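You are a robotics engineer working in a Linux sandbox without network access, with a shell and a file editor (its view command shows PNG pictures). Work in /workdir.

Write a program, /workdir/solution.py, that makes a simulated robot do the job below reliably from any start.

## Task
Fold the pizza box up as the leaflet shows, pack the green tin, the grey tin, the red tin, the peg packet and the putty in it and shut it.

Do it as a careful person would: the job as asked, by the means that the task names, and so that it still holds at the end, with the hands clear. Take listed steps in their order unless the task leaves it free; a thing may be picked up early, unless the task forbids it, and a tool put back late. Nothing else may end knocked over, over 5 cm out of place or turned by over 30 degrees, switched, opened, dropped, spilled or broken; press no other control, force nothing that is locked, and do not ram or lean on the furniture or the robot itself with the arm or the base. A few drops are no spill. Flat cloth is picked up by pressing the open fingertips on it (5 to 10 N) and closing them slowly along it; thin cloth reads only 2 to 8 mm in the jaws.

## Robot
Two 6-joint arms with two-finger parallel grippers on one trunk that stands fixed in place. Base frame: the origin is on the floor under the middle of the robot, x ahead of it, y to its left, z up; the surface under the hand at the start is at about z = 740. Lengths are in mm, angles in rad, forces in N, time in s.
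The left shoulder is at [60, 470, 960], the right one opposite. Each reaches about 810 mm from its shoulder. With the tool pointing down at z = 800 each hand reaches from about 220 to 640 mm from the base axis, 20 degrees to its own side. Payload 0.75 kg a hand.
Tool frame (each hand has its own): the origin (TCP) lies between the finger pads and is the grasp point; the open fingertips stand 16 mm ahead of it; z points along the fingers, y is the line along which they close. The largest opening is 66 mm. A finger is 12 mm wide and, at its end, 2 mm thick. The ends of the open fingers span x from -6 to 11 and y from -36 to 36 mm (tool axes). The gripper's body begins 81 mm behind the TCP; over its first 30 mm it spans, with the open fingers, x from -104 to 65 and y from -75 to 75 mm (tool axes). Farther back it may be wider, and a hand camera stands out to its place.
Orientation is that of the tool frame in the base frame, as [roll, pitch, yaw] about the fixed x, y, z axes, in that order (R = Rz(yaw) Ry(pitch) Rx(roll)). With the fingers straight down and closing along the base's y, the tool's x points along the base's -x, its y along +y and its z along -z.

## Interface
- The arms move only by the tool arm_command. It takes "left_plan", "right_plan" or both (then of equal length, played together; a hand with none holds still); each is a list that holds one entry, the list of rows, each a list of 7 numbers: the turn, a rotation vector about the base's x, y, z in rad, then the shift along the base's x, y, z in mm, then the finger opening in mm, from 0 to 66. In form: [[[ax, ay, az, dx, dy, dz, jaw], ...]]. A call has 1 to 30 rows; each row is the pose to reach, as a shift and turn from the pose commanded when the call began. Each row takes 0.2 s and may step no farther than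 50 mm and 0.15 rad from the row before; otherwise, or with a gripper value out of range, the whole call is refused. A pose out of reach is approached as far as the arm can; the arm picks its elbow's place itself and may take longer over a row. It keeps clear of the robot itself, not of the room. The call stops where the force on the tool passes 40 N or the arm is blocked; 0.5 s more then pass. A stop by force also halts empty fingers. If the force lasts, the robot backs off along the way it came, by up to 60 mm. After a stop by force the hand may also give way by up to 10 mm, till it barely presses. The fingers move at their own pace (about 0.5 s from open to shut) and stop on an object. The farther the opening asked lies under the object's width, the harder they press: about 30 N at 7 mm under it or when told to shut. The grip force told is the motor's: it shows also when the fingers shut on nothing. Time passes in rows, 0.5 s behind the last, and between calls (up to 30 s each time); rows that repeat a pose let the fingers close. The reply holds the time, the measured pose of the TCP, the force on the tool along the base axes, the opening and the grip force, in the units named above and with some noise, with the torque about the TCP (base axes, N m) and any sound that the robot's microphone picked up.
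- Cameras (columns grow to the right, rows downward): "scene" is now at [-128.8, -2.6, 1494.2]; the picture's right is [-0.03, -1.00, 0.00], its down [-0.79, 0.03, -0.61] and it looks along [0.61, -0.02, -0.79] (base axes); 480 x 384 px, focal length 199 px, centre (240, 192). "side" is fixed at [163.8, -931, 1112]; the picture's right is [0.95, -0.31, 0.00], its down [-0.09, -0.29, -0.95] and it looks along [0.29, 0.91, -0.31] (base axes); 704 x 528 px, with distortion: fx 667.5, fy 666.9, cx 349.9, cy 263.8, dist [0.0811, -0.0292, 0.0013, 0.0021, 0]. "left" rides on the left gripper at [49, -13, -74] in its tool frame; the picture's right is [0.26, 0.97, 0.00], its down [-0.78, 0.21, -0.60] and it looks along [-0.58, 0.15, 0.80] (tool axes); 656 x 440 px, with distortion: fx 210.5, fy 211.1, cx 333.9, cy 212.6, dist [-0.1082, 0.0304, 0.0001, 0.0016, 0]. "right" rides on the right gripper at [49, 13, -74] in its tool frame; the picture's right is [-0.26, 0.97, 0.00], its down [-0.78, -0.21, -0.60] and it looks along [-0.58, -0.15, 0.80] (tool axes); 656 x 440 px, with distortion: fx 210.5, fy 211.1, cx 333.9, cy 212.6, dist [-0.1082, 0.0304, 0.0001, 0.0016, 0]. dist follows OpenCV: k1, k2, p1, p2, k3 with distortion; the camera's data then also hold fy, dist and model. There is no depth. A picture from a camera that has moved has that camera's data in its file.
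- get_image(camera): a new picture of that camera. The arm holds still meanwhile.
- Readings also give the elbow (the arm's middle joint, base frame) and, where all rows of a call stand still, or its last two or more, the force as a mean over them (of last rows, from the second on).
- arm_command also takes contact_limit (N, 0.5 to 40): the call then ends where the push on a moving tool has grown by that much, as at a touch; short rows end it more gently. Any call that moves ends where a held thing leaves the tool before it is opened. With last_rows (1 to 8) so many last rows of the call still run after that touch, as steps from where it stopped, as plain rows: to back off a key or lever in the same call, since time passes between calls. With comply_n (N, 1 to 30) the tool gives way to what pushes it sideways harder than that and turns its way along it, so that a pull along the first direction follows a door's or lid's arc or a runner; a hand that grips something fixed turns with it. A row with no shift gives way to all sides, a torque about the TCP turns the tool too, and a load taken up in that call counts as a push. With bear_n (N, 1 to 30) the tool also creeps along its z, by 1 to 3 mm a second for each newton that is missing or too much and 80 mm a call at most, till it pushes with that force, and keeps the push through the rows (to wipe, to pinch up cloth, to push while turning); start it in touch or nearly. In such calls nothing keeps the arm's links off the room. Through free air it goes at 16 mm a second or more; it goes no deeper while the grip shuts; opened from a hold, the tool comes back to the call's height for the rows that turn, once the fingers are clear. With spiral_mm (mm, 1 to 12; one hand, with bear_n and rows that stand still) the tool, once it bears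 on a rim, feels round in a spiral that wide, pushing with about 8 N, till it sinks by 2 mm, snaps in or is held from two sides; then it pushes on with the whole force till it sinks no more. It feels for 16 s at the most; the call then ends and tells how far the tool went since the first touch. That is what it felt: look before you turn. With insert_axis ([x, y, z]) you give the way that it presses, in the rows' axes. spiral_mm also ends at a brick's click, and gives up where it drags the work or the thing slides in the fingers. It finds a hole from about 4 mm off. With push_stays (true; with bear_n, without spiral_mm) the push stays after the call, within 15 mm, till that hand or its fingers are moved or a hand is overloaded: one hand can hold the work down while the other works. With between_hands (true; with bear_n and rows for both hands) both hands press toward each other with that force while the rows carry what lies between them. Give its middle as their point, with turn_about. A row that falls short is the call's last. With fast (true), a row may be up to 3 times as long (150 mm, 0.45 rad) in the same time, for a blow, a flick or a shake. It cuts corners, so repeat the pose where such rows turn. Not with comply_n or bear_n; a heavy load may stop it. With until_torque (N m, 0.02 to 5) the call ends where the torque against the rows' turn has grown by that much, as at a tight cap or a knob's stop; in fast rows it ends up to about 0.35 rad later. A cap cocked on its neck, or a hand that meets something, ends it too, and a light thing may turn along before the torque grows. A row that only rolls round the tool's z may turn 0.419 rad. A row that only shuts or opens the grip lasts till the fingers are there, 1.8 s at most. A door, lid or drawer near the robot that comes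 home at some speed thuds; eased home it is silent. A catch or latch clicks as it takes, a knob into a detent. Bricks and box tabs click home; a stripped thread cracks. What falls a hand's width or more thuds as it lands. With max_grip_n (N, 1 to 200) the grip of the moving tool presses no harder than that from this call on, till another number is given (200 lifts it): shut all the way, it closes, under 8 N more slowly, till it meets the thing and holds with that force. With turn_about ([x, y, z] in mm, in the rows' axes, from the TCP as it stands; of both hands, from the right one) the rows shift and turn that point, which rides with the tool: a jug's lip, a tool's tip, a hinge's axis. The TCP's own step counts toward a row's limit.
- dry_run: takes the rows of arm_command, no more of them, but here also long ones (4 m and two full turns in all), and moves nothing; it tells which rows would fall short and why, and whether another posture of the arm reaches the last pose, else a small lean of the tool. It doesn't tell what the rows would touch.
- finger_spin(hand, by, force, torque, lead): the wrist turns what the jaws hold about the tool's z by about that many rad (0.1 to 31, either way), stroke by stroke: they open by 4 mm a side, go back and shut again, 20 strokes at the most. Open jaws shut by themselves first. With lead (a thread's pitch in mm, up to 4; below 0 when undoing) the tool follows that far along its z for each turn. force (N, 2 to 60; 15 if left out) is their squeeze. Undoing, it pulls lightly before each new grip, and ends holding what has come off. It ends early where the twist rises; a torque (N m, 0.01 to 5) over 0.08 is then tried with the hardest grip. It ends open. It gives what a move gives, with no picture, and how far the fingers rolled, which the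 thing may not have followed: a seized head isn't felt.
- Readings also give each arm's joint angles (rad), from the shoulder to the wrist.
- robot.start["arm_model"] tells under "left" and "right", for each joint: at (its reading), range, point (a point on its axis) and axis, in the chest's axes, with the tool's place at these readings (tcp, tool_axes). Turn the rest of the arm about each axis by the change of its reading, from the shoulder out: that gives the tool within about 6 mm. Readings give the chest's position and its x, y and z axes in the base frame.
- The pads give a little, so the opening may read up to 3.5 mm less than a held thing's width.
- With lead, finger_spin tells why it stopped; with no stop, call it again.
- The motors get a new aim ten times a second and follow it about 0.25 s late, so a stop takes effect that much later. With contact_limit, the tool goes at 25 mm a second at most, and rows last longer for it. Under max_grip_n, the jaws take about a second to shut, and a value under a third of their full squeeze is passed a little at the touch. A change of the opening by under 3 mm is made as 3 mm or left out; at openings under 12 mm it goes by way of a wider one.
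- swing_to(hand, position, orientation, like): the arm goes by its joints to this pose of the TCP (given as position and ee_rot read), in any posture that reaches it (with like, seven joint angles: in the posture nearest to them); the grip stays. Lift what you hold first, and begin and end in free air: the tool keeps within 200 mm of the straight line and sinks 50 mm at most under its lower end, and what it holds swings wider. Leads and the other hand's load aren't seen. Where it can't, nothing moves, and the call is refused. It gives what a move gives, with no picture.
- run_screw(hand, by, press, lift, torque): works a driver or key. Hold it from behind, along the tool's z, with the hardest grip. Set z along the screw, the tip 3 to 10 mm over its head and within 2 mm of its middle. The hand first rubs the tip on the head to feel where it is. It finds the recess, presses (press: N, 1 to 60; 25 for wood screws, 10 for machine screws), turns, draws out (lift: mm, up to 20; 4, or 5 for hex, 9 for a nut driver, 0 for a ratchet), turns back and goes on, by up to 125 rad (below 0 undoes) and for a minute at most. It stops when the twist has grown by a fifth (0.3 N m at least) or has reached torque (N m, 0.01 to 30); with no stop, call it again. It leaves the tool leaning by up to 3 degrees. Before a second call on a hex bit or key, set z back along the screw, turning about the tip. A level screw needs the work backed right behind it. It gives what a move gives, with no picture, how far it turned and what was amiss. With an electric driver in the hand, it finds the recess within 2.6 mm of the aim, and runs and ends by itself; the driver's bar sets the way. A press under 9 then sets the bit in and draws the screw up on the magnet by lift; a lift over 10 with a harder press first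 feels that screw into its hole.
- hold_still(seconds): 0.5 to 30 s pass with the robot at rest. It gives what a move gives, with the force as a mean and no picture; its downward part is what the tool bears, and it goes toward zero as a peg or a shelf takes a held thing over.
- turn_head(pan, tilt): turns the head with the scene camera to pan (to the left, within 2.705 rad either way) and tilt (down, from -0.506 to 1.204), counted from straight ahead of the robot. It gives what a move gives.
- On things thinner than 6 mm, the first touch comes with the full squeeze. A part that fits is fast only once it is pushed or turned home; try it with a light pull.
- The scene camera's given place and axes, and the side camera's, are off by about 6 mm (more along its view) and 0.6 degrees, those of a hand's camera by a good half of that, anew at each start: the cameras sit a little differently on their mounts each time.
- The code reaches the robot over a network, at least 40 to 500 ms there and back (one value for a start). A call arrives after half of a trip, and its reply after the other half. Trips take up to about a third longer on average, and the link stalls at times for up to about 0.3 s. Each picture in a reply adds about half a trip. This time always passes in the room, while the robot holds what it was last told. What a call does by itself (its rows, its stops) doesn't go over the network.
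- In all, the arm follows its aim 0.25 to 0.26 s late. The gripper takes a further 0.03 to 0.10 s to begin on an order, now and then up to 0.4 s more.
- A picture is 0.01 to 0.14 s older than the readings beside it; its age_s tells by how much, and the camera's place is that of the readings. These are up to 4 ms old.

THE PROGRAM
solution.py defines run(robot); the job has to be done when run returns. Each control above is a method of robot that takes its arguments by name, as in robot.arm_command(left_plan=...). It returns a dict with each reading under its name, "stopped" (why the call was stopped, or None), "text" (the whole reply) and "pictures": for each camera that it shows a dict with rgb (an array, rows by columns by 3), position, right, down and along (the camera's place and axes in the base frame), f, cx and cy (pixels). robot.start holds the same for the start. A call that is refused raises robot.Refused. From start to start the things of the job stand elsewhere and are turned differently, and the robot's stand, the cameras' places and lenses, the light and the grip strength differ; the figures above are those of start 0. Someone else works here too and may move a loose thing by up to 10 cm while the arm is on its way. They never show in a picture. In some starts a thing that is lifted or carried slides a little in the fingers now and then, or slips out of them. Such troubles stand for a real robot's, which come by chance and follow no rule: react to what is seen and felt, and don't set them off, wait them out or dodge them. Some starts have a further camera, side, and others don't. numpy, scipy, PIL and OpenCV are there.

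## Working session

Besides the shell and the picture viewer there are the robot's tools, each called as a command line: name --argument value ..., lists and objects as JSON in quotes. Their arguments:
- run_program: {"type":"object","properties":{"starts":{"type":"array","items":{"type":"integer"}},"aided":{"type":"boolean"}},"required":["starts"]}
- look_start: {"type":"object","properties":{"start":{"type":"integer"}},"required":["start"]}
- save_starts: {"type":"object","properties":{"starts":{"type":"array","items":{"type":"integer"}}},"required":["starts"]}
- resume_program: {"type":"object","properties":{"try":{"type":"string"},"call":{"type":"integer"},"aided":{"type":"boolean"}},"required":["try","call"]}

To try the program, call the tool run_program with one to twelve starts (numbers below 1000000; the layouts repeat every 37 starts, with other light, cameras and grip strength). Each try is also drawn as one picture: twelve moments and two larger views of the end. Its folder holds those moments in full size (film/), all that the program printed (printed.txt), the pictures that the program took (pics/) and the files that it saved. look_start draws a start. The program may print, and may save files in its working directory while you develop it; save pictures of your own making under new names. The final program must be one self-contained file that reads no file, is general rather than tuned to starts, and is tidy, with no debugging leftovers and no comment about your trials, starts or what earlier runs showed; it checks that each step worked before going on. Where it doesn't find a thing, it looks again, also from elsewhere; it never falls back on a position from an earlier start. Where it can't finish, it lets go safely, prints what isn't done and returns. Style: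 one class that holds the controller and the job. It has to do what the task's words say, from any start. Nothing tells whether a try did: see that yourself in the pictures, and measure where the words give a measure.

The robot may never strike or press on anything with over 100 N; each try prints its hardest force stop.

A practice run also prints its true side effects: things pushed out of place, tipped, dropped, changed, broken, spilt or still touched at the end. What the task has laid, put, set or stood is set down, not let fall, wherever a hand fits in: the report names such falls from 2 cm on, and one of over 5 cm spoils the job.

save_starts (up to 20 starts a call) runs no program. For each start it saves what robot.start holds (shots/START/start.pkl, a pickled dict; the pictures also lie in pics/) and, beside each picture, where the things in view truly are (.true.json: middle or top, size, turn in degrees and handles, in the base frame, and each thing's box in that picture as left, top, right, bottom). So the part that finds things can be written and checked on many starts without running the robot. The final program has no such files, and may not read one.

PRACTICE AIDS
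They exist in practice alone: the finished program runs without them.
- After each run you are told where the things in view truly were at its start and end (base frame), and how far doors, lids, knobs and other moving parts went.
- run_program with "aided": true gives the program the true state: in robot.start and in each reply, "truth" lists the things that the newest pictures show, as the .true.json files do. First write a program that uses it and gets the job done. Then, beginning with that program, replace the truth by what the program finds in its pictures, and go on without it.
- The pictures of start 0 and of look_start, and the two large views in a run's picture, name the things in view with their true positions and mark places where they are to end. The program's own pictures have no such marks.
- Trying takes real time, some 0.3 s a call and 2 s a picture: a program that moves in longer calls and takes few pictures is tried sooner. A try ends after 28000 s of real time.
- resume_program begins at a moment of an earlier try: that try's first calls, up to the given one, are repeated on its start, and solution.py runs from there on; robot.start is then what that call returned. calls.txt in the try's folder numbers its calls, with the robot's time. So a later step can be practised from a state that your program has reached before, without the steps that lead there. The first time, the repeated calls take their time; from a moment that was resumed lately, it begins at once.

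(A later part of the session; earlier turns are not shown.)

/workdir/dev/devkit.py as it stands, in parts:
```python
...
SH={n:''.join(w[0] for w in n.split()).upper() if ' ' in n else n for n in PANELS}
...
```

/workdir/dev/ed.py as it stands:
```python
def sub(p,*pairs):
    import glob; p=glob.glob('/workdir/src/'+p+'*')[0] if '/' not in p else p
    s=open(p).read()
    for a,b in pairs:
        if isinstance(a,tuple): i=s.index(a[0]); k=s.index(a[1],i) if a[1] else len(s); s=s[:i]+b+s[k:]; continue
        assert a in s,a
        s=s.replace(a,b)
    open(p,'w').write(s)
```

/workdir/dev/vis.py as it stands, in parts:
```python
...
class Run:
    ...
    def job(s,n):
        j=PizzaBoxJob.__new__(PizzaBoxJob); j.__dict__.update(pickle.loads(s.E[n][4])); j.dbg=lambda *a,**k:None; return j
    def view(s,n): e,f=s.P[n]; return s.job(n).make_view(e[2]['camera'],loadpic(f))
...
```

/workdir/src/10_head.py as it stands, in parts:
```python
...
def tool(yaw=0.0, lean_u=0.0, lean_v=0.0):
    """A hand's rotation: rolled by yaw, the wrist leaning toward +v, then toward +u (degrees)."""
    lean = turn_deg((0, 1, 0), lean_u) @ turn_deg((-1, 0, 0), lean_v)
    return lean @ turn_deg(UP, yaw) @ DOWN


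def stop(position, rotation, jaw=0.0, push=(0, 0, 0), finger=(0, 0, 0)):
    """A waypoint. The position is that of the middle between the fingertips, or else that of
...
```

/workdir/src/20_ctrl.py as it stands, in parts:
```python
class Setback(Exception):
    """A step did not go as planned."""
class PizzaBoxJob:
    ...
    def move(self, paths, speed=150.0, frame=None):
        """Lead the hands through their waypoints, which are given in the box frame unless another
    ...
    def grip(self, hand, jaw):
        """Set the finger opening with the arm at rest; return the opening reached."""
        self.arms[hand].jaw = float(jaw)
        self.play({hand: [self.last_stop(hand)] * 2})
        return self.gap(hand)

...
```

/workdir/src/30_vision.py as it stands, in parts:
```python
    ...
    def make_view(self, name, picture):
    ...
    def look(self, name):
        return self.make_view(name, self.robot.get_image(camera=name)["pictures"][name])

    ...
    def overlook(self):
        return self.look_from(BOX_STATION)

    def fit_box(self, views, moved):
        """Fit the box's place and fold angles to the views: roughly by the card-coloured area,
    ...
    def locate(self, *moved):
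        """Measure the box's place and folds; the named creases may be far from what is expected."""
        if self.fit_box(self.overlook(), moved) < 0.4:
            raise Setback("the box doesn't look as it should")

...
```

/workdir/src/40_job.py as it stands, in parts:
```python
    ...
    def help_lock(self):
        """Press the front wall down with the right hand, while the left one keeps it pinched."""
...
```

resume_program --try "058_start6" --call 166 --aided true

```text
start 6: the program ran to its end; ended at 524 s after 45 calls; force stops 0; side effects: none; picture: runs/061_start6/film.png
truly, at the start (base frame, mm): pizza box middle [298.0, -21.0, 741.0], turned 171.0 degrees; green tin middle [472.0, -10.0, 752.0], turned -117.0 degrees; pizza box inside top [298.0, -23.0, 743.0], turned 171.0 degrees; grey tin middle [556.0, 36.0, 752.0], turned -68.0 degrees; red tin middle [474.0, 190.0, 752.0], turned 87.0 degrees; peg packet middle [482.0, -193.0, 749.0], turned 100.0 degrees; putty middle [564.0, -38.0, 750.0], turned 95.0 degrees; pizza box front wall middle [318.0, 101.0, 741.0], turned to -0.0 degrees (shut 90.0, open 0.0); pizza box wall top middle [323.0, 130.0, 741.0], turned to -0.0 degrees (shut 90.0, open 0.0); pizza box inner wall middle [327.0, 159.0, 741.0], turned to -0.0 degrees (shut 90.0, open 0.0); pizza box left front ear middle [434.0, 81.0, 741.0], turned to -0.0 degrees (shut 90.0, open 0.0); pizza box right front ear middle [201.0, 119.0, 741.0], turned to -0.0 degrees (shut 90.0, open 0.0); pizza box back wall middle [278.0, -143.0, 741.0], turned to -0.0 degrees (shut 90.0, open 0.0); pizza box left side middle [415.0, -40.0, 741.0], turned to 0.0 degrees (shut 90.0, open 0.0); pizza box left back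 ear middle [395.0, -161.0, 741.0], turned to 0.0 degrees (shut 90.0, open 0.0); pizza box lid middle [259.0, -259.0, 741.0], turned to 0.0 degrees (shut 90.0, open 0.0)
truly, at the end (base frame, mm): pizza box middle [409.0, -16.0, 741.0], turned 180.0 degrees; green tin middle [575.0, -285.0, 752.0], turned -148.0 degrees; pizza box inside top [409.0, -18.0, 743.0], turned 180.0 degrees; grey tin middle [571.0, 181.0, 752.0], turned -37.0 degrees; red tin middle [523.0, 187.0, 752.0], turned 87.0 degrees; peg packet middle [528.0, -376.0, 749.0], turned 59.0 degrees; putty middle [573.0, -198.0, 750.0], turned 75.0 degrees; pizza box inner wall middle [409.0, 90.0, 800.0], turned to 72.9 degrees (shut 90.0, open 0.0); pizza box wall top middle [409.0, 114.0, 787.0], turned to 33.5 degrees (shut 90.0, open 0.0); pizza box right front ear middle [342.0, 79.0, 772.0], turned to 86.0 degrees (shut 90.0, open 0.0); pizza box front wall middle [409.0, 97.0, 762.0], turned to 51.6 degrees (shut 90.0, open 0.0); pizza box left front ear middle [473.0, 78.0, 771.0], turned to 87.4 degrees (shut 90.0, open 0.0); pizza box right side middle [313.0, -16.0, 768.0], turned to 80.8 degrees (shut 90.0, open 0.0); pizza box left side middle [502.0, -16.0, 768.0], turned to 84.7 degrees (shut 90.0, open 0.0); pizza box lid flap middle [408.0, -371.0, 742.0], turned to 0.3 degrees (shut 90.0, open 0.0); pizza box lid middle [408.0, -257.0, 742.0], turned to -0.2 degrees (shut 90.0, open 0.0)
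truly, parts that move: pizza box front wall turns from 90 (shut) to 0 (open) degrees: -0 at the start, -0 to 92 on the way, 51.6 at the end; pizza box wall top turns from 90 (shut) to 0 (open) degrees: -0 at the start, -0 to 60.8 on the way, 33.5 at the end; pizza box inner wall turns from 90 (shut) to 0 (open) degrees: -0 at the start, -0 to 124 on the way, 72.9 at the end; pizza box left front ear turns from 90 (shut) to 0 (open) degrees: -0 at the start, -0 to 109.8 on the way, 87.4 at the end; pizza box right front ear turns from 90 (shut) to 0 (open) degrees: -0 at the start, -0 to 101 on the way, 86 at the end; pizza box back wall turns from 90 (shut) to 0 (open) degrees: -0 at the start, -0 to 2.3 on the way, 0.2 at the end; pizza box left side turns from 90 (shut) to 0 (open) degrees: 0 at the start, 0 to 88 on the way, 84.7 at the end; pizza box left back ear turns from 90 (shut) to 0 (open) degrees: 0 at the start, -3 to 0 on the way, -3 at the end
```

```bash
cd /workdir; ./o | cut -c1-210 | tail -n +13
```

```text
[182] open L [ 5.7 86.5 62. ] e[ 0.7 -3.3  1.1] g64 f[ 7 -9  1] | FFE=92 NFE=94 NS=82 front=89 inner=46 top=48
  !! call 183 stopped: stopped in row 12 (left hand): the held thing left the tool; the commanded pose is now the measured one
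[186] pliers L [ 1.6 84.4  9.4] e[-3.4 -1.6 -4.6] g39 f[-2 -1  1] | FFE=89 FS=85 NFE=89 NS=85 box=403 -11 741 y1 t0 inner=104 top=38
[187] squeezed L [ 0.6 87.5  3.9] e[ -4.4   1.5 -10.1] g28 f[ 2 -5  0] | FFE=90 FS=86 NFE=90 NS=86 box=403 -10 741 y2 t0 inner=114
[188] squeezed L [ 0.4 87.6  5.4] e[-4.6 -4.4 -7.6] g28 f[-6  6 -3] | back=0.6 box=403 -10 742 y2 t0 front=90 inner=117 top=37
[189] squeezed L [ 1.1 88.2 11.3] e[-3.9 -3.8 -1.7] g28 f[-10  12   4] | FFE=91 FS=87 NFE=91 NS=87 back=2.3 box=403 -10 745 y2 t2 front=91 inner=120 top=34
  !! call 191 stopped: stopped in row 11 (left hand): the held thing left the tool; the commanded pose is now the measured one
  !! call 192 stopped: stopped (left hand): the held thing left the tool; the commanded pose is now the measured one
[196] helping L [ 5.9 90.3 15.3] e[ 0.9 -0.9 -0.7] g15 f[ 3 -3 -3] R [-66.5  92.8  72.9] e[-0.5 -0.  -2.1] g0 f[-3 -9  1] | FFE=90 FS=88 NFE=90 NS=88 back=0.6 box=406 -13 743 y0 t1 front=90 inner=121 top=50
[197] helped L [ 6.7 90.7 16.1] e[ 1.7 -0.5  0.1] g15 f[ 4 -3 -5] R [-65.5  94.5  59.6] e[0.5 1.7 2.6] g0 f[ 3  2 21] | back=0 box=407 -13 743 y-1 t1 front=91 inner=119 top=54
[198] helped L [ 6.9 90.9 15.8] e[ 1.9 -0.3 -0.2] g8 f[ 2 -2 -1] R [-64.9  93.2  58.8] e[1.1 0.4 1.8] g0 f[ 0 -3 21] | box=405 -15 742 y-2 t0 top=61
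[207] fit 0.87 [409.8 -11.3  -0. ] err [-0.4  0.6  0.2] NFE=97(86) FFE=98(87) front=53(52) top=80(34) inner=100(73)
Trouble with the front wall: the front stands at only 53 degrees
FAILED 6 the front wall
[211] end | FFE=87 FS=85 NFE=86 NS=81 box=409 -16 741 y0 t0 front=52 inner=73 top=34
real 197
```

```bash
cd /workdir; ./py - <<'E'
from ed import sub
sub('40',(('''        if self.sounds.count("click") < 2:
            self.help_lock()''','''        self.grip("left", 30)
        self.move({"left": [stop((5, EAR_V, w), tool(), jaw)'''),''),(('    def help_lock','    def lock_front'),''))
E
./py - <<'E'
from vis import *
for d in sorted(glob.glob('runs/05[68]_*')):
    r=Run(d[5:]); o=[]
    for f in pickle.load(open(r.d+'/fits.pkl','rb')):
        for n in f['moved']:
            if 'side' in n and f['n']+1 in r.E and f['angles'][n]>50: o.append('%.1f(%.1f)'%(r.job(f['n']+1).angles[n],f['angles'][n]))
    print(*o,end=' | ')
E
```

```text
85.6(84.5) 84.9(83.7) | 85.7(84.4) 85.2(83.8) | 85.6(84.7) 84.9(83.6) | 85.7(84.7) 85.0(83.9) | 85.6(84.3) 84.5(83.1) |  | 85.5(84.6) | 84.9(84.2) 85.3(84.3) | 86.0(84.7) 85.8(84.3) | 84.7(83.8) 83.8(82.7) | 85.1(84.2) 84.4(83.0) | 84.4(83.3) 83.6(82.6) | 85.8(84.5) 84.1(83.1) | 85.1(84.1) 82.5(81.8) | 85.2(84.5) 81.8(80.6) | 85.3(84.6) 85.5(84.4) | 85.9(84.6) 84.5(83.3) | 85.7(84.3) 84.5(83.2) | 
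```

```bash
cd /workdir; ./py - <<'E'
from ed import sub
sub('40',('82 if start < 50 else 78','84 if start < 50 else 82'))
sub('30',('''        views = [self.make_view(*item) for item in self.robot.start["pictures"].items()]
''','''        views = [self.look(name) for name in self.errors]
'''),(('''        if self.fit_box(self.overlook(), moved) < 0.4:''','''    def spot'''),'''        views, place, angles, fits = self.overlook(), self.place, self.angles, []
        for shift, share in product(GUESSES, (1, 0.5, 0.1) if moved else (1,)):
            self.place, self.angles = place + shift, {**angles, **{name: share * angles[name] for name in moved}}
            fits.append((self.fit_box(views, moved), self.place, self.angles))
            if fits[-1][0] > 0.78:
                break
        fit, self.place, self.angles = max(fits, key=lambda entry: entry[0])
        if fit < 0.5:
            self.place, self.angles = place, angles
            raise Setback("the box doesn't look as it should")

'''))
sub('10',('''
# ---------------------------------------------------------------- the things to pack''','''GUESSES = np.array([(0, 0, 0), (0, 70, 0), (0, -70, 0), (0, 0, 0.4), (0, 0, -0.4),
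                    (-70, 0, 0), (70, 0, 0)])  # from where it is sought, when it has been moved

# ---------------------------------------------------------------- the things to pack'''))
E
cat > tmp/loct.py <<'E'
from vis import *
rng=np.random.default_rng(int(sys.argv[1]))
def trial(r,f,pert,moved=None):
    j=r.job(f['n']); V=[r.view(n) for n in (f['n']-1,f['n'])]; j.overlook=lambda:V; j.place=f['before'][0]+pert; j.angles=dict(f['before'][1]); Q=[]
    fb=j.fit_box; j.fit_box=lambda v,m:(Q.append(fb(v,m)),Q[-1])[1]; t=time.time(); moved=moved or f['moved']
    try: j.locate(*moved)
    except Setback: print('SETBACK',end=' ')
    e=(j.place-f['place'])*(1,1,57.3)
    return np.abs(e).max()<5,f"{r.name} {f['n']} {pert*(1,1,57.3)} err {e} {np.round(np.array(Q)*100).astype(int)} "+' '.join('%s=%.0f(%.0f)'%(SH[n],j.angles[n],f['angles'][n]) for n in moved)+' t%.0f'%(time.time()-t),len(Q)
F=lambda r:pickle.load(open(r.d+'/fits.pkl','rb'))
if sys.argv[1]=='0':
  for name,n,m in (('056_start7',388,('lid','back')),('059_start6',204,None)):
    r=Run(name); print(trial(r,[f for f in F(r) if f['n']==n][0],np.zeros(3),m)[1])
N=[]
for name in sys.argv[2:]:
    r=Run(name)
    for f in F(r):
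        a=rng.uniform(0,7); ok,txt,n=trial(r,f,np.r_[rng.uniform(50,100)*np.array([np.cos(a),np.sin(a)]),rng.normal(0,.15)]); N.append(n)
        if not ok: print(txt)
print(N)
E
./py tmp/loct.py 0 058_start5 > tmp/l0.txt & ./py tmp/loct.py 1 058_start11 058_start12 > tmp/l1.txt; wait; cat tmp/l0.txt tmp/l1.txt;  grep -h " fit " runs/058_*/out.txt | awk '{print $3}' | sort -n | head -12 | tr '\n' ' '
```

```text
056_start7 388 [0. 0. 0.] err [ 0.8 -1.2  0.9] [23 88] lid=15(19) back=47(91) t1
059_start6 204 [0. 0. 0.] err [-0.7 -0.6 -0.2] [70 70 70 70 70 61 87] front=51(52) t2
[1, 1, 1, 2, 1, 1, 1, 1, 1, 1, 1, 1, 1, 1, 1, 1, 1, 1]
[1, 1, 1, 1, 1, 1, 1, 1, 1, 1, 1, 2, 3, 1, 1, 1, 1, 1, 1, 1, 1, 1, 1, 1, 1, 1, 1, 1, 1, 1, 1, 1, 1, 1, 1, 1, 1]
0.79 0.80 0.81 0.82 0.83 0.84 0.84 0.84 0.85 0.85 0.85 0.85 
```

```bash
cd /workdir; ls; wc -l src/*.py; cat dev/stub.py; cat solution.py | head -50; ls runs | tail -15
```

```text
dev
geo.py
lay.py
o
pics
py
runs
s
shots
show.py
solution.py
src
start0
tmp
  408 src/10_head.py
  252 src/20_ctrl.py
  285 src/30_vision.py
  208 src/35_things.py
  375 src/40_job.py
    3 src/90_main.py
 1531 total
import sys
open('/workdir/solution.py','w').write("import sys; sys.path.insert(0,'/workdir/dev')\nfrom devkit import *\ndef exp(j):\n"+''.join('    '+l for l in sys.stdin)+"def run(robot): harness(robot,exp)\n")
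import sys; sys.path.insert(0,'/workdir/dev')
from devkit import *
def exp(j):
    job(j,6,9,1)
def run(robot): harness(robot,exp)
056_start7
057_start7
058_start10
058_start11
058_start12
058_start13
058_start2
058_start5
058_start6
058_start7
058_start8
058_start9
059_start6
060_start6
061_start6
```

```bash
cd /workdir; cat src/10_head.py src/20_ctrl.py
```

```text
"""Fold a pizza box from its flat blank, pack five things into it and shut it."""

import re
from contextlib import suppress
from functools import partial
from itertools import product
from types import SimpleNamespace

import cv2
import numpy as np
from scipy.ndimage import map_coordinates
from scipy.spatial.transform import Rotation

# ---------------------------------------------------------------- the robot
HANDS = {"left": 1, "right": -1}
JOINTS = [0, 1, 3, 4, 5, 6]
TABLE_Z = 740.0
STAND_X, STAND_Z = 179.0, 833.0
TIP = np.array([3.0, 0.0, 16.0])
TIP_CORNERS = np.array([[5.3, -33.3, -0.3], [5.3, 33.3, -0.3]])
TIP_HALF = 5.3
OPEN = 66.0
UP = np.array([0.0, 0.0, 1.0])
DOWN = np.diag([-1.0, 1.0, -1.0])
ROW_TIME, ROW_SHIFT, ROW_TURN = 0.2, 48.0, 0.14
MOST_PUSH = 30.0
BASE = np.eye(4)

# The hand as boxes in the fingertip frame: from and to in x, in y from its middle, and in z.
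FINGER_BOXES = np.array([[-9, 9, 0, 7, -12, 0], [-14, 14, 0, 12, -26, -12],
                         [-20, 20, 0, 19, -44, -26], [-27, 27, 0, 28, -91, -44]])
BODY_BOXES = np.array([[-30, 30, 0, 75, -116, -91], [30, 62, 0, 28, -111, -91],
                       [-113, -30, 0, 25, -151, -111], [-33, 33, 0, 33, -245, -116]])

# Joint lag in rad: sag per unit of gravity load, and friction without and with that load.
LINK_WEIGHTS = np.array([0.8, 0.35, 1.0])
SAG = np.array([0.0, 24.8, 26.3, 74.0, 49.0, 0.0]) / 1000
FRICTION = np.array([4.9, 1.2, 6.0, 2.2, 2.0, 5.0]) / 1000
LOAD_FRICTION = np.array([0.0, 14.5, 3.7, 9.0, 9.0, 0.0]) / 1000
STIFFNESS = np.array([90, 265, 227, 78, 80, 20]) * 1000.0  # N mm per rad

# Spread of what is calibrated: joint zeros, shift and tilt of an arm's foot, camera mount.
ARM_SPREAD = np.array([.015, .012, .012, .045, .045, .045, 8, 8, 5, .003, .003,
                       2.5, 2.5, 3, .004, .004, .004])
CAMERA_SPREAD = np.array([5, 5, 8, .008, .008, .008])

# ---------------------------------------------------------------- the box
# Box frame: origin on the table under the middle of the floor, u across the blank away from
# the robot, v toward the front wall, w up.
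CARD = 2.8
SIDE_U, WALL_V, EAR_V, WALL_H = 91.5, 96.6, 93.2, 53.0
TOP_V, INNER_V, INNER_END_V = 149.6, 156.3, 206.3
WING_U, WING_END_U, FLAP_V, FLAP_END_V = 86.9, 131.5, 332.6, 378.0
SPRING_BACK = 0.6  # the share of a fold that stays
WORK_PLACE = np.array([395.0, -12.0, 0.0])  # x, y and turn at which both hands reach every panel
PACK_PLACE = np.array([345.0, -12.0, 0.0])  # leaves room for a hand behind the far side
GUESSES = np.array([(0, 0, 0), (0, 70, 0), (0, -70, 0), (0, 0, 0.4), (0, 0, -0.4),
                    (-70, 0, 0), (70, 0, 0)])  # from where it is sought, when it has been moved

# ---------------------------------------------------------------- the things to pack
# A colour is a cone in the plane of red over green and blue over green (logarithms against the
# white table): its direction, its half opening in degrees, and where its apex lies.
THINGS = {
    name: SimpleNamespace(size=np.array(size, float), round=size[0] == size[1],
                          hue=np.array(hue), opening=opening, apex=apex)
    for name, size, hue, opening, apex in (
        ("green tin", (33, 33, 24), (-0.99, -0.15), 22, 0.18),
        ("grey tin", (33, 33, 24), (-0.7, 0.7), 33, -0.14),
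        ("red tin", (33, 33, 24), (1.0, -0.05), 28, 0.18),
        ("peg packet", (53, 36, 18), (0.08, -1.0), 16, 0.2),
        ("putty", (58, 34, 20), (-0.6, 0.8), 26, 0.15))}
TIN_HOMES = np.array([(-54, 32), (0, 44), (54, 32)])  # in the box frame
BLOCK_HOMES = np.array([(-36, -40), (36, -40)])
PARKING = [(574, y) for y in range(-370, 201, 15)] + [(525, 190), (530, -372)]
LEAFLET_X, LEAFLET_SLOPE = 610.0, 0.5

# Where the left and the right hand look from: x, y, height, yaw, lean along x and along y.
BOX_STATION = ((395, 125, 160, -90, 0, 10), (395, -300, 200, 90, 0, -10))
SEARCH_STATIONS = (((500, 150, 210, 0, -18, 8), (500, -220, 210, 0, -18, -5)),
                   ((390, 70, 200, 0, -8, 12), (390, -250, 200, 0, -8, 0)),
                   ((570, 250, 190, 0, -22, 0), (560, -350, 190, 0, -18, 0)),
                   ((300, 130, 200, 0, 0, 5), (300, -250, 200, 0, 0, -5)))


def mirrored(half):
    return half + [(-u, v) for u, v in reversed(half)]


def make_panels():
    """Each panel's parent, a point and the direction of its crease, and its flat outline."""
    table = {
        "floor": (None, (0, 0), (1, 0), mirrored([(SIDE_U, WALL_V), (SIDE_U, -WALL_V)])),
        "front": ("floor", (0, WALL_V), (1, 0), mirrored([(92.5, TOP_V), (92.5, WALL_V)])),
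        "top": ("front", (0, TOP_V), (1, 0), mirrored([(88.7, INNER_V), (88.7, TOP_V)])),
        "inner": ("top", (0, INNER_V), (1, 0), mirrored(
            [(33, INNER_END_V), (34, 209.2), (67, 209.2), (68, INNER_END_V), (86, INNER_END_V),
             (88.5, INNER_V)])),
        "back": ("floor", (0, -WALL_V), (-1, 0), mirrored([(90, -WALL_V), (90, -TOP_V)])),
        "lid": ("back", (0, -TOP_V), (-1, 0), mirrored([(WING_U, -TOP_V), (WING_U, -FLAP_V)])),
        "flap": ("lid", (0, -FLAP_V), (-1, 0), mirrored([(82.3, -FLAP_V), (70.2, -FLAP_END_V)])),
    }
    for name, s in (("far", 1), ("near", -1)):
        side = [(SIDE_U, EAR_V), (144.4, EAR_V), (144.4, -EAR_V), (SIDE_U, -EAR_V)]
        front_ear = [(94, EAR_V), (94, 152), (132.4, 152), (142.3, 133.5), (142.3, EAR_V)]
        back_ear = [(142.3, -EAR_V), (142.3, -134), (132.6, -153.4), (94, -153.4), (94, -EAR_V)]
        wing = [(WING_U, -157.7), (98.4, -160.9), (107.7, -168.2), (116.8, -179.5),
                (124.1, -191.5), (WING_END_U, -207.7), (WING_END_U, -309.8), (WING_U, -327.6)]
        for part, parent, point, axis, outline in (
                ("side", "floor", (SIDE_U, 0), (0, -s), side),
                ("front ear", name + " side", (118, EAR_V), (1, 0), front_ear),
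                ("back ear", name + " side", (118, -EAR_V), (-1, 0), back_ear),
                ("wing", "lid", (WING_U, -241), (0, -s), wing)):
            table[f"{name} {part}"] = (parent, (s * point[0], point[1]), axis,
                                       [(s * u, v) for u, v in outline[::s]])
    return {name: SimpleNamespace(parent=parent, point=np.array([*point, CARD / 2]),
                                  axis=np.array([*axis, 0.0]),
                                  outline=np.array([(u, v, CARD / 2) for u, v in outline]))
            for name, (parent, point, axis, outline) in table.items()}


PANELS = make_panels()


# ---------------------------------------------------------------- geometry
def unit(vector):
    vector = np.asarray(vector, float)
    return vector / (np.linalg.norm(vector, axis=-1, keepdims=True) + 1e-12)


def turn(vector):
    return cv2.Rodrigues(np.asarray(vector, float))[0]


def turn_vector(rotation):
    return Rotation.from_matrix(rotation).as_rotvec()


def turn_deg(axis, degrees):
    return turn(unit(axis) * np.radians(degrees))


def pose(rotation=None, position=(0, 0, 0)):
    result = np.eye(4)
    if rotation is not None:
        result[:3, :3] = rotation
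    result[:3, 3] = position
    return result


def inverse(frame):
    return pose(frame[:3, :3].T, -frame[:3, :3].T @ frame[:3, 3])


def apply(frame, points):
    return np.asarray(points, float) @ frame[:3, :3].T + frame[:3, 3]


def about(rotation, point):
    return pose(rotation, point - rotation @ point)


def shifted(frame, shift):
    return pose(frame[:3, :3], frame[:3, 3] + shift)


def step_toward(start, end):
    """The end pose, or the pose on the way to it that one row may reach."""
    shift, spin = end[:3, 3] - start[:3, 3], turn_vector(end[:3, :3] @ start[:3, :3].T)
    share = 1 / max(1, np.linalg.norm(shift) / ROW_SHIFT, np.linalg.norm(spin) / ROW_TURN)
    return pose(turn(share * spin) @ start[:3, :3], start[:3, 3] + share * shift)


def cos(degrees):
    return np.cos(np.radians(degrees))


def sin(degrees):
    return np.sin(np.radians(degrees))


def tool(yaw=0.0, lean_u=0.0, lean_v=0.0):
    """A hand's rotation: rolled by yaw, the wrist leaning toward +v, then toward +u (degrees)."""
    lean = turn_deg((0, 1, 0), lean_u) @ turn_deg((-1, 0, 0), lean_v)
    return lean @ turn_deg(UP, yaw) @ DOWN


def stop(position, rotation, jaw=0.0, push=(0, 0, 0), finger=(0, 0, 0)):
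    """A waypoint. The position is that of the middle between the fingertips, or else that of
    the lowest inner corner of the fingertip which lies in the direction `finger`."""
    side = np.sign(np.round(rotation[:, 1] @ finger, 3))
    corner = (np.clip(-60 * rotation[2, 0], -TIP_HALF, TIP_HALF) * np.any(finger), side * jaw / 2, 0)
    return SimpleNamespace(pose=pose(rotation, position - rotation @ corner), jaw=float(jaw),
                           push=np.array(push, float))


def carried(frame, waypoint):
    return SimpleNamespace(pose=frame @ waypoint.pose, jaw=waypoint.jaw,
                           push=frame[:3, :3] @ waypoint.push)


def on_table(place):
    return pose(turn((0, 0, place[2])), (place[0], place[1], TABLE_Z))


def panel_frames(angles):
    """For each panel the map from flat-blank coordinates to the box frame."""
    frames = {None: np.eye(4)}
    for name, panel in PANELS.items():
        fold = about(turn_deg(panel.axis, angles.get(name, 0.0)), panel.point)
        frames[name] = frames[panel.parent] @ fold
    del frames[None]
    return frames


def within(outline, points):
    """Which of the 2D points lie inside the polygon."""
    x, y = points[..., 0, None], points[..., 1, None]
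    a, b = outline, np.roll(outline, -1, axis=0)
    cross = a[:, 0] + (y - a[:, 1]) * (b[:, 0] - a[:, 0]) / (b[:, 1] - a[:, 1] + 1e-9)
    return (((a[:, 1] > y) != (b[:, 1] > y)) & (x < cross)).sum(-1) % 2 == 1


def on_blank(points):
    return np.any([within(panel.outline, points) for panel in PANELS.values()], axis=0)


def make_rim(step=4.0):
    """Points round all panels of the flat blank, their outward normals and their panels."""
    points, normals, owners = [], [], []
    for k, panel in enumerate(PANELS.values()):
        for a, b in zip(panel.outline, np.roll(panel.outline, -1, axis=0)):
            length, along = np.linalg.norm(b - a), unit(b - a)
            for t in np.linspace(2, length - 2, int(length / step)) if length > 6 else ():
                points.append(a + along * t)
                normals.append(np.cross(UP, along))
                owners.append(k)
    return SimpleNamespace(points=np.array(points), normals=np.array(normals), owners=np.array(owners))


RIM = make_rim()


def folded(angles, owners, points, weight=1.0):
    """Points of the flat blank (directions, with weight 0) in the frame of the folded box."""
    frames = np.array(list(panel_frames(angles).values()))[owners]
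    return np.einsum("nij,nj->ni", frames[:, :3, :3], points) + weight * frames[:, :3, 3]


def cast(eye, points, level=0.0):
    """Where the lines from the eye through the points meet a level; heights count from the table."""
    return eye[:2] + (points - eye)[..., :2] * (eye[2] - level) / np.maximum(eye[2] - points[..., 2:], 10)


def top_face(name, place):
    """The outline of a thing's top face, with its height above the table."""
    thing, angles = THINGS[name], np.radians(np.arange(0, 360, 22.5))
    ring = np.c_[np.cos(angles), np.sin(angles)]
    if not thing.round:
        ring /= np.abs(ring).max(1, keepdims=True)
    return apply(on_table(place), np.c_[ring / 2, np.ones(16)] * thing.size) - TABLE_Z * UP


def clearance(target, jaw, obstacles, load=None):
    """The least distance of the hand, and of a load of that size, from the obstacle points,
    or of the hand's body from the table."""
    boxes = [FINGER_BOXES + (0, 0, jaw / 2, jaw / 2, 0, 0), BODY_BOXES]
    if load is not None:
        boxes.append([[-load[0] / 2, load[0] / 2, 0, jaw / 2, -load[2], 8]])
    boxes, local = np.vstack(boxes)[:, None], apply(inverse(target), obstacles)
    local[:, 1] = np.abs(local[:, 1])
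    local = local[(np.abs(local[:, 0]) < 150) & (local[:, 1] < 110)]
    beyond = np.maximum(np.maximum(boxes[..., ::2] - local, local - boxes[..., 1::2]), 0)
    low = (BODY_BOXES.reshape(-1, 3, 2) * np.c_[[target[2, 0], -abs(target[2, 1]), target[2, 2]]]).min(2).sum(1)
    return min(np.sqrt((beyond ** 2).sum(-1).min(initial=35.0 ** 2)), low.min() + target[2, 3] - TABLE_Z - 6)


# ---------------------------------------------------------------- fitting
def climb(score, values, steps, scales):
    """Raise the score by trying steps, ever finer ones; return the values and their score."""
    best = score(values)
    for scale, step in product(scales, steps):
        for trial in [values + k * scale * step for k in (-1, 1, -2, 2, -3, 3)]:
            gain = score(trial) - best
            if gain > 0:
                values, best = trial, best + gain
    return values, best


def descend(values, prior, spread, terms):
    """Robust Gauss-Newton steps on the values, in place. A term holds a misfit function,
    the indices of the values that it depends on, its weight and its outlier scale."""
    for _ in range(3):
        normal = np.diag(1 / spread ** 2)
        slope = normal @ (values - prior)
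        for misfit, free, weight, scale in terms:
            residual, columns = misfit(), []
            for k in free:
                values[k] += spread[k] * 1e-4
                columns.append((misfit() - residual) / (spread[k] * 1e-4))
                values[k] -= spread[k] * 1e-4
            jacobian = np.array(columns)
            weighted = jacobian * weight / (1 + (residual / scale) ** 2) ** 1.5
            normal[np.ix_(free, free)] += weighted @ jacobian.T
            slope[free] += weighted @ residual
        values -= np.linalg.solve(normal, slope)


# ---------------------------------------------------------------- pictures
def camera_mount(hand):
    """The hand camera's nominal pose in the fingertip frame."""
    s = HANDS[hand]
    along = unit([-0.577, 0.1528 * s, 0.802])
    right = unit([0.256 * s, 0.9667, 0.0])
    return pose(np.c_[right, np.cross(along, right), along], [48.7, -12.87 * s, -74.9] - TIP)


def project(view, camera, points):
    """Pixels of the points, and whether they lie in the picture."""
    local = (points - camera[:3, 3]) @ camera[:3, :3]
    ahead = local[..., 2] > 0.36 * np.linalg.norm(local, axis=-1)
    depth = np.where(ahead, local[..., 2], 1e6)
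    x, y = local[..., 0] / depth, local[..., 1] / depth
    k1, k2, p1, p2, k3 = view.dist
    r2 = x * x + y * y
    gain = 1 + r2 * (k1 + r2 * (k2 + r2 * k3))
    column = (x * gain + 2 * p1 * x * y + p2 * (r2 + 2 * x * x)) * view.lens[0, 0] + view.lens[0, 2]
    row = (y * gain + p1 * (r2 + 2 * y * y) + 2 * p2 * x * y) * view.lens[1, 1] + view.lens[1, 2]
    height, width = view.tan.shape
    seen = ahead & (column > 3) & (column < width - 4) & (row > 3) & (row < height - 4)
    return np.stack([column, row], axis=-1), seen


def sample(image, pixels):
    return map_coordinates(image, [pixels[..., 1], pixels[..., 0]], order=1, mode="nearest")
< truncated lines 335-377 >
...an.astype(np.float32), -1, ring * weight(np.arctan2(y, x)) / ring.sum())


def roundness(plan, cell, inner, outer):
    """For each cell of a plan, up to 1, how clearly an edge runs all round it between these radii."""
    dx, dy = np.gradient(plan, cell)
    power = dx * dx + dy * dy + 0.02 ** 2
    parts = (((dx * dx - dy * dy) / power, np.cos), (2 * dx * dy / power, np.sin))
    sectors = [sum(ring_mean(part, cell, inner, outer, lambda a: 6 * wave(2 * a) * (a // (np.pi / 3) % 6 == k))
                   for part, wave in parts) for k in range(6)]
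    return (np.mean(sectors, axis=0) + np.min(sectors, axis=0)) / 2


def image_normals(view, camera, points, normals, tangents):
    """Pixels of points on an edge, the edge's outward normals there, and which are in view."""
    pixels, seen = project(view, camera, points)
    along = project(view, camera, points + tangents)[0] - pixels
    across = unit(np.stack([along[:, 1], -along[:, 0]], axis=1))
    outward = project(view, camera, points + normals)[0] - pixels
    return pixels, across * np.sign((outward * across).sum(1))[:, None], seen


def strongest_step(strength, offsets, reach):
    """For each row of edge strengths, the sub-pixel offset of its best peak and the peak."""
    rows = np.arange(len(strength))
    best = 3 + np.argmax(strength[:, 3:-3] * np.exp(-0.5 * (offsets[3:-3] / reach) ** 2), axis=1)
    near = best[:, None] + np.arange(-3, 4)
    peak = strength[rows, best]
    weight = np.maximum(strength[rows[:, None], near] - 0.4 * peak[:, None], 0) + 1e-9
    return (weight * offsets[near]).sum(1) / weight.sum(1), peak


class Setback(Exception):
    """A step did not go as planned."""


class PizzaBoxJob:
    """The controller of both arms, their perception, and the job itself."""

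    def __init__(self, robot):
        self.robot = robot
        self.reply = robot.start
        self.arms = {hand: self.make_arm(hand) for hand in HANDS}
        self.errors = {name: np.zeros(len(ARM_SPREAD if name in HANDS else CAMERA_SPREAD))
                       for name in robot.start["pictures"]}
        self.place, self.goal = np.zeros(3), WORK_PLACE
        self.angles = {name: 0.0 for name in PANELS}
        self.things = {}
        self.sounds = []
        self.loose = ()
        for hand in HANDS:
            self.resync(hand)

    # ------------------------------------------------------------ kinematics
    def make_arm(self, hand):
        model = self.reply["arm_model"][hand]
        points = np.array(model["point"])[JOINTS] + np.round(self.reply["chest position"])
        upper = points[2] - points[1]
        forward = np.cross(model["axis"][1], (0, 0, 1))
        return SimpleNamespace(
            shoulder=points[1], upper=np.linalg.norm(upper),
            kink=np.arctan2(upper @ forward, upper[2]) - model["at"][1],
            fore=np.linalg.norm(points[4] - points[2]),
            hand=TIP + (0, 0, np.linalg.norm(np.subtract(model["tcp"], model["point"][5]))),
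            limits=np.array(model["range"])[JOINTS], sense=-HANDS[hand], jaw=OPEN,
            joints=None, command=None, drift=np.zeros(6), push=np.zeros(3),
            most_push=MOST_PUSH)

    def chain(self, hand, joints):
        """Fingertip pose, joint places and joint axes of the nominal arm."""
        arm, q = self.arms[hand], joints
        waist = turn((0, 0, arm.sense * q[0]))
        fore = waist @ turn((0, q[1] + q[2] - np.pi / 2, 0)) @ turn((arm.sense * q[3], 0, 0))
        end = fore @ turn((0, q[4], 0)) @ turn((arm.sense * q[5], 0, 0)) @ turn((0, np.pi / 2, 0))
        lift = q[1] + arm.kink
        elbow = arm.shoulder + waist @ (np.sin(lift), 0, np.cos(lift)) * arm.upper
        wrist = elbow + fore[:, 0] * arm.fore
        places = np.array([arm.shoulder, arm.shoulder, elbow, wrist, wrist, wrist])
        axes = np.array([arm.sense * waist[:, 2], waist[:, 1], waist[:, 1],
                         arm.sense * fore[:, 0], fore[:, 1], arm.sense * end[:, 2]])
        return pose(end, wrist + end @ arm.hand), places, axes

    def nominal_joints(self, hand, target):
        """Joint angles of the nominal arm for a fingertip pose, elbow up and wrist down."""
        arm = self.arms[hand]
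        x, y, z = target[:3, 3] - target[:3, :3] @ arm.hand - arm.shoulder
        span = min(np.linalg.norm([x, y, z]), arm.upper + arm.fore - 0.01)
        a, b = arm.upper, arm.fore
        lift = np.arctan2(np.hypot(x, y), z) - np.arccos((a * a + span ** 2 - b * b) / (2 * a * span))
        bend = np.pi - np.arccos((a * a + b * b - span ** 2) / (2 * a * b))
        heading = np.arctan2(y, x)
        fore = turn((0, 0, heading)) @ turn((0, lift + bend - np.pi / 2, 0))
        rest = fore.T @ target[:3, :3] @ turn((0, -np.pi / 2, 0))
        return np.array([arm.sense * heading, lift - arm.kink, bend + arm.kink,
                         arm.sense * np.arctan2(rest[1, 0], -rest[2, 0]),
                         np.arccos(np.clip(rest[0, 0], -1, 1)),
                         arm.sense * np.arctan2(rest[0, 1], rest[0, 2])])

    def foot_error(self, hand):
        error = self.errors[hand]
        return shifted(about(turn((*error[9:11], 0)), self.arms[hand].shoulder), error[6:9])

    def tip_at(self, hand, joints):
        """Where the fingertips truly are at these joint readings."""
        return self.foot_error(hand) @ self.chain(hand, joints + self.errors[hand][:6])[0]

    def joints_for(self, hand, target):
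        nominal = self.nominal_joints(hand, inverse(self.foot_error(hand)) @ target)
        return nominal - self.errors[hand][:6]

    def slack(self, hand, target):
        """How far (rad) the pose keeps the joints from their limits and singular postures."""
        joints, limits = self.joints_for(hand, target), self.arms[hand].limits
        return min(*(joints - limits[:, 0] - 0.08), *(limits[:, 1] - 0.08 - joints),
                   joints[2] - 0.62, joints[4] - 0.25)

    def read_joints(self, hand):
        rotation = Rotation.from_euler("xyz", self.reply[hand + "_ee_rot"]).as_matrix()
        return self.nominal_joints(
            hand, pose(rotation, self.reply[hand + "_position"] + rotation @ TIP))

    def tip(self, hand):
        """Where the fingertips have got to."""
        return self.tip_at(hand, self.read_joints(hand))

    def lag(self, hand):
        """How far the fingertips are from where they were sent, in the box's axes."""
        return (self.tip(hand) - self.aim(hand))[:3, 3] @ self.box()[:3, :3]

    def aim(self, hand):
        """Where the fingertips were last sent."""
        return self.tip_at(hand, self.arms[hand].joints)

    def command_for(self, hand, joints, drift):
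        """The TCP command that lands the soft arm on these joints when they move as in drift."""
        frame, places, axes = self.chain(hand, joints)
        masses = np.array([places[2], places[4], places[4] + 100 * frame[:3, 2]])
        levers = np.cross(masses[None] - places[:, None], (0, 0, -0.001))
        moments = np.einsum("jmk,jk->jm", levers, axes)
        moments[3:, 0] = 0
        load = moments @ LINK_WEIGHTS
        sent = joints - SAG * load + drift * (FRICTION + LOAD_FRICTION * np.abs(load))
        sent += self.strain(hand, joints)
        return self.chain(hand, sent)[0] @ pose(None, -TIP)

    def strain(self, hand, joints):
        """How far the joints must be overdriven for the fingertips to push as wanted."""
        arm, (frame, places, axes) = self.arms[hand], self.chain(hand, joints)
        push = arm.push / max(1, np.linalg.norm(arm.push) / arm.most_push)
        return np.cross(axes, frame[:3, 3] - places) @ push / STIFFNESS

    # ------------------------------------------------------------ motion
    def resync(self, hand):
        """Take the command from the readings, where it isn't known."""
        arm = self.arms[hand]
        arm.joints, arm.drift, arm.push = self.read_joints(hand), np.zeros(6), np.zeros(3)
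        arm.command = self.command_for(hand, arm.joints, arm.drift)

    def anchor(self, hand):
        """Command the hand to where it is, so that its command is known again."""
        self.resync(hand)
        with suppress(self.robot.Refused):
            self.swing(hand, self.tip(hand))

    def swing(self, hand, target):
        """Go to a pose in free air by an absolute command, so that the command is known."""
        arm = self.arms[hand]
        joints = self.joints_for(hand, target)
        drift = np.clip((joints - arm.joints) / 0.02, -1, 1)
        command = self.command_for(hand, joints, drift)
        self.reply = self.robot.swing_to(
            hand=hand, position=command[:3, 3].tolist(),
            orientation=Rotation.from_matrix(command[:3, :3]).as_euler("xyz").tolist(),
            like=np.insert(joints, 2, 0.0).tolist())
        arm.joints, arm.drift, arm.command = joints, drift, command

    def between(self, hand, start, end):
        """A function for the poses from start to end; the wrist rolls the way that it can."""
        normal = np.cross(start[:3, 2], end[:3, 2])
        lean = unit(normal) * np.arctan2(np.linalg.norm(normal), start[:3, 2] @ end[:3, 2])
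        roll = turn_vector((turn(lean) @ start[:3, :3]).T @ end[:3, :3])[2]
        wrist = self.joints_for(hand, end)[5] - self.joints_for(hand, start)[5]
        roll += 2 * np.pi * round((self.arms[hand].sense * wrist - roll) / (2 * np.pi))
        shift = end[:3, 3] - start[:3, 3]

        def at(t):
            return pose(turn(lean * t) @ start[:3, :3] @ turn((0, 0, roll * t)),
                        start[:3, 3] + shift * t)
        return at, np.linalg.norm(shift), np.hypot(np.linalg.norm(lean), roll)

    def last_stop(self, hand):
        arm = self.arms[hand]
        return SimpleNamespace(pose=self.aim(hand), jaw=arm.jaw, push=arm.push)

    def move(self, paths, speed=150.0, frame=None):
        """Lead the hands through their waypoints, which are given in the box frame unless another
        frame is named. Two hands keep step waypoint by waypoint."""
        frame = self.box() if frame is None else frame
        stops = {hand: [self.last_stop(hand)] + [carried(frame, point) for point in path]
                 for hand, path in paths.items()}
        rows = {hand: [] for hand in paths}
        for k in range(max(map(len, stops.values())) - 1):
            ends = {hand: (path + path[-1:] * (k + 1))[k:k + 2] for hand, path in stops.items()}
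            legs, count = {}, 0.01
            for hand, (a, b) in ends.items():
                legs[hand], length, angle = self.between(hand, a.pose, b.pose)
                count = max(count, (length + abs(b.jaw - a.jaw) / 4) / (speed * ROW_TIME),
                            angle / np.clip(speed / 500, 0.04, 0.11),
                            np.linalg.norm(b.push - a.push) / 3)
            for t in np.linspace(0, 1, int(np.ceil(count - 0.001)) + 1)[1:]:
                for hand, (a, b) in ends.items():
                    rows[hand].append(SimpleNamespace(
                        pose=legs[hand](t), jaw=a.jaw + (b.jaw - a.jaw) * t,
                        push=a.push + (b.push - a.push) * t))
        # The jaws answer about a row sooner than the arm does, so they are told a row later.
        if any(len({point.jaw for point in path}) > 1 for path in stops.values()):
            for hand, points in rows.items():
                jaws = [self.arms[hand].jaw] + [point.jaw for point in points]
                rows[hand] = [SimpleNamespace(pose=point.pose, jaw=jaw, push=point.push)
                              for point, jaw in zip(points + points[-1:], jaws)]
        self.play(rows)

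    def plan(self, hand, points):
        """The rows of one call for these waypoints (base frame)."""
        arm, rows = self.arms[hand], []
        origin = arm.command
        for point in points:
            before = arm.joints + self.strain(hand, arm.joints)
            arm.joints = self.joints_for(hand, point.pose)
            arm.push, arm.jaw = point.push, float(np.clip(point.jaw, 0, OPEN))
            step = arm.joints + self.strain(hand, arm.joints) - before
            arm.drift = np.clip(arm.drift + step / 0.0005, -1, 1)
            arm.command = step_toward(arm.command, self.command_for(hand, arm.joints, arm.drift))
            rows.append([*turn_vector(arm.command[:3, :3] @ origin[:3, :3].T).tolist(),
                         *(arm.command[:3, 3] - origin[:3, 3]).tolist(), arm.jaw])
        return rows

    def play(self, rows):
        """Send waypoints (base frame) as they are, one a row."""
        if any(self.slack(hand, point.pose) < -0.2 for hand in rows for point in rows[hand]):
            raise Setback("a pose is out of reach")
        while any(rows.values()):
            plans = {hand + "_plan": [self.plan(hand, points[:30])] for hand, points in rows.items()}
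            self.reply = self.robot.arm_command(**plans)
            self.sounds += re.findall(r"\w+", str(self.reply.get("heard")))
            short = [hand for hand in rows if hand + " hand out of reach" in self.reply["text"]]
            done = self.take_up(rows, self.reply["stopped"]) if self.reply["stopped"] else 30
            for hand in short:
                self.anchor(hand)
            rows = {hand: points[done:] for hand, points in rows.items()}

    def take_up(self, rows, reason):
        """After a harmless stop, bring both hands back to where they left off, and tell the row.
        Card that yields between the jaws reads as a slip, and a firm press as an overload."""
        goals = {hand: [self.last_stop(hand)] for hand in HANDS}
        harmless = "held thing" in reason
        for hand, arm in self.arms.items():
            push = min(np.linalg.norm(arm.push), arm.most_push)
            if hand in reason and "force" in reason and push > 19.5:
                arm.most_push, harmless = push - 4, True
            self.anchor(hand)
        row = re.search(r"row (\d+)", reason)
        if not (row and harmless):
            raise Setback(reason)
        goals.update({hand: points[:int(row[1])][-1:] for hand, points in rows.items()})
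        self.move({hand: [stop(point.pose[:3, 3], point.pose[:3, :3], point.jaw), point]
                   for hand, (point,) in goals.items()}, 40, BASE)
        return int(row[1])

    def grip(self, hand, jaw):
        """Set the finger opening with the arm at rest; return the opening reached."""
        self.arms[hand].jaw = float(jaw)
        self.play({hand: [self.last_stop(hand)] * 2})
        return self.gap(hand)

    def reachable(self, hand, target, margin=0.1):
        """The pose, leant toward the shoulder by as much as the arm needs to reach it."""
        axis = np.cross((0, 0, 1), self.arms[hand].shoulder - target[:3, 3])
        for degrees in range(0, 60, 3):
            leant = pose(turn_deg(axis, degrees) @ target[:3, :3], target[:3, 3])
            if self.joints_for(hand, leant)[2] > 0.62 + margin:
                break
        return leant
```

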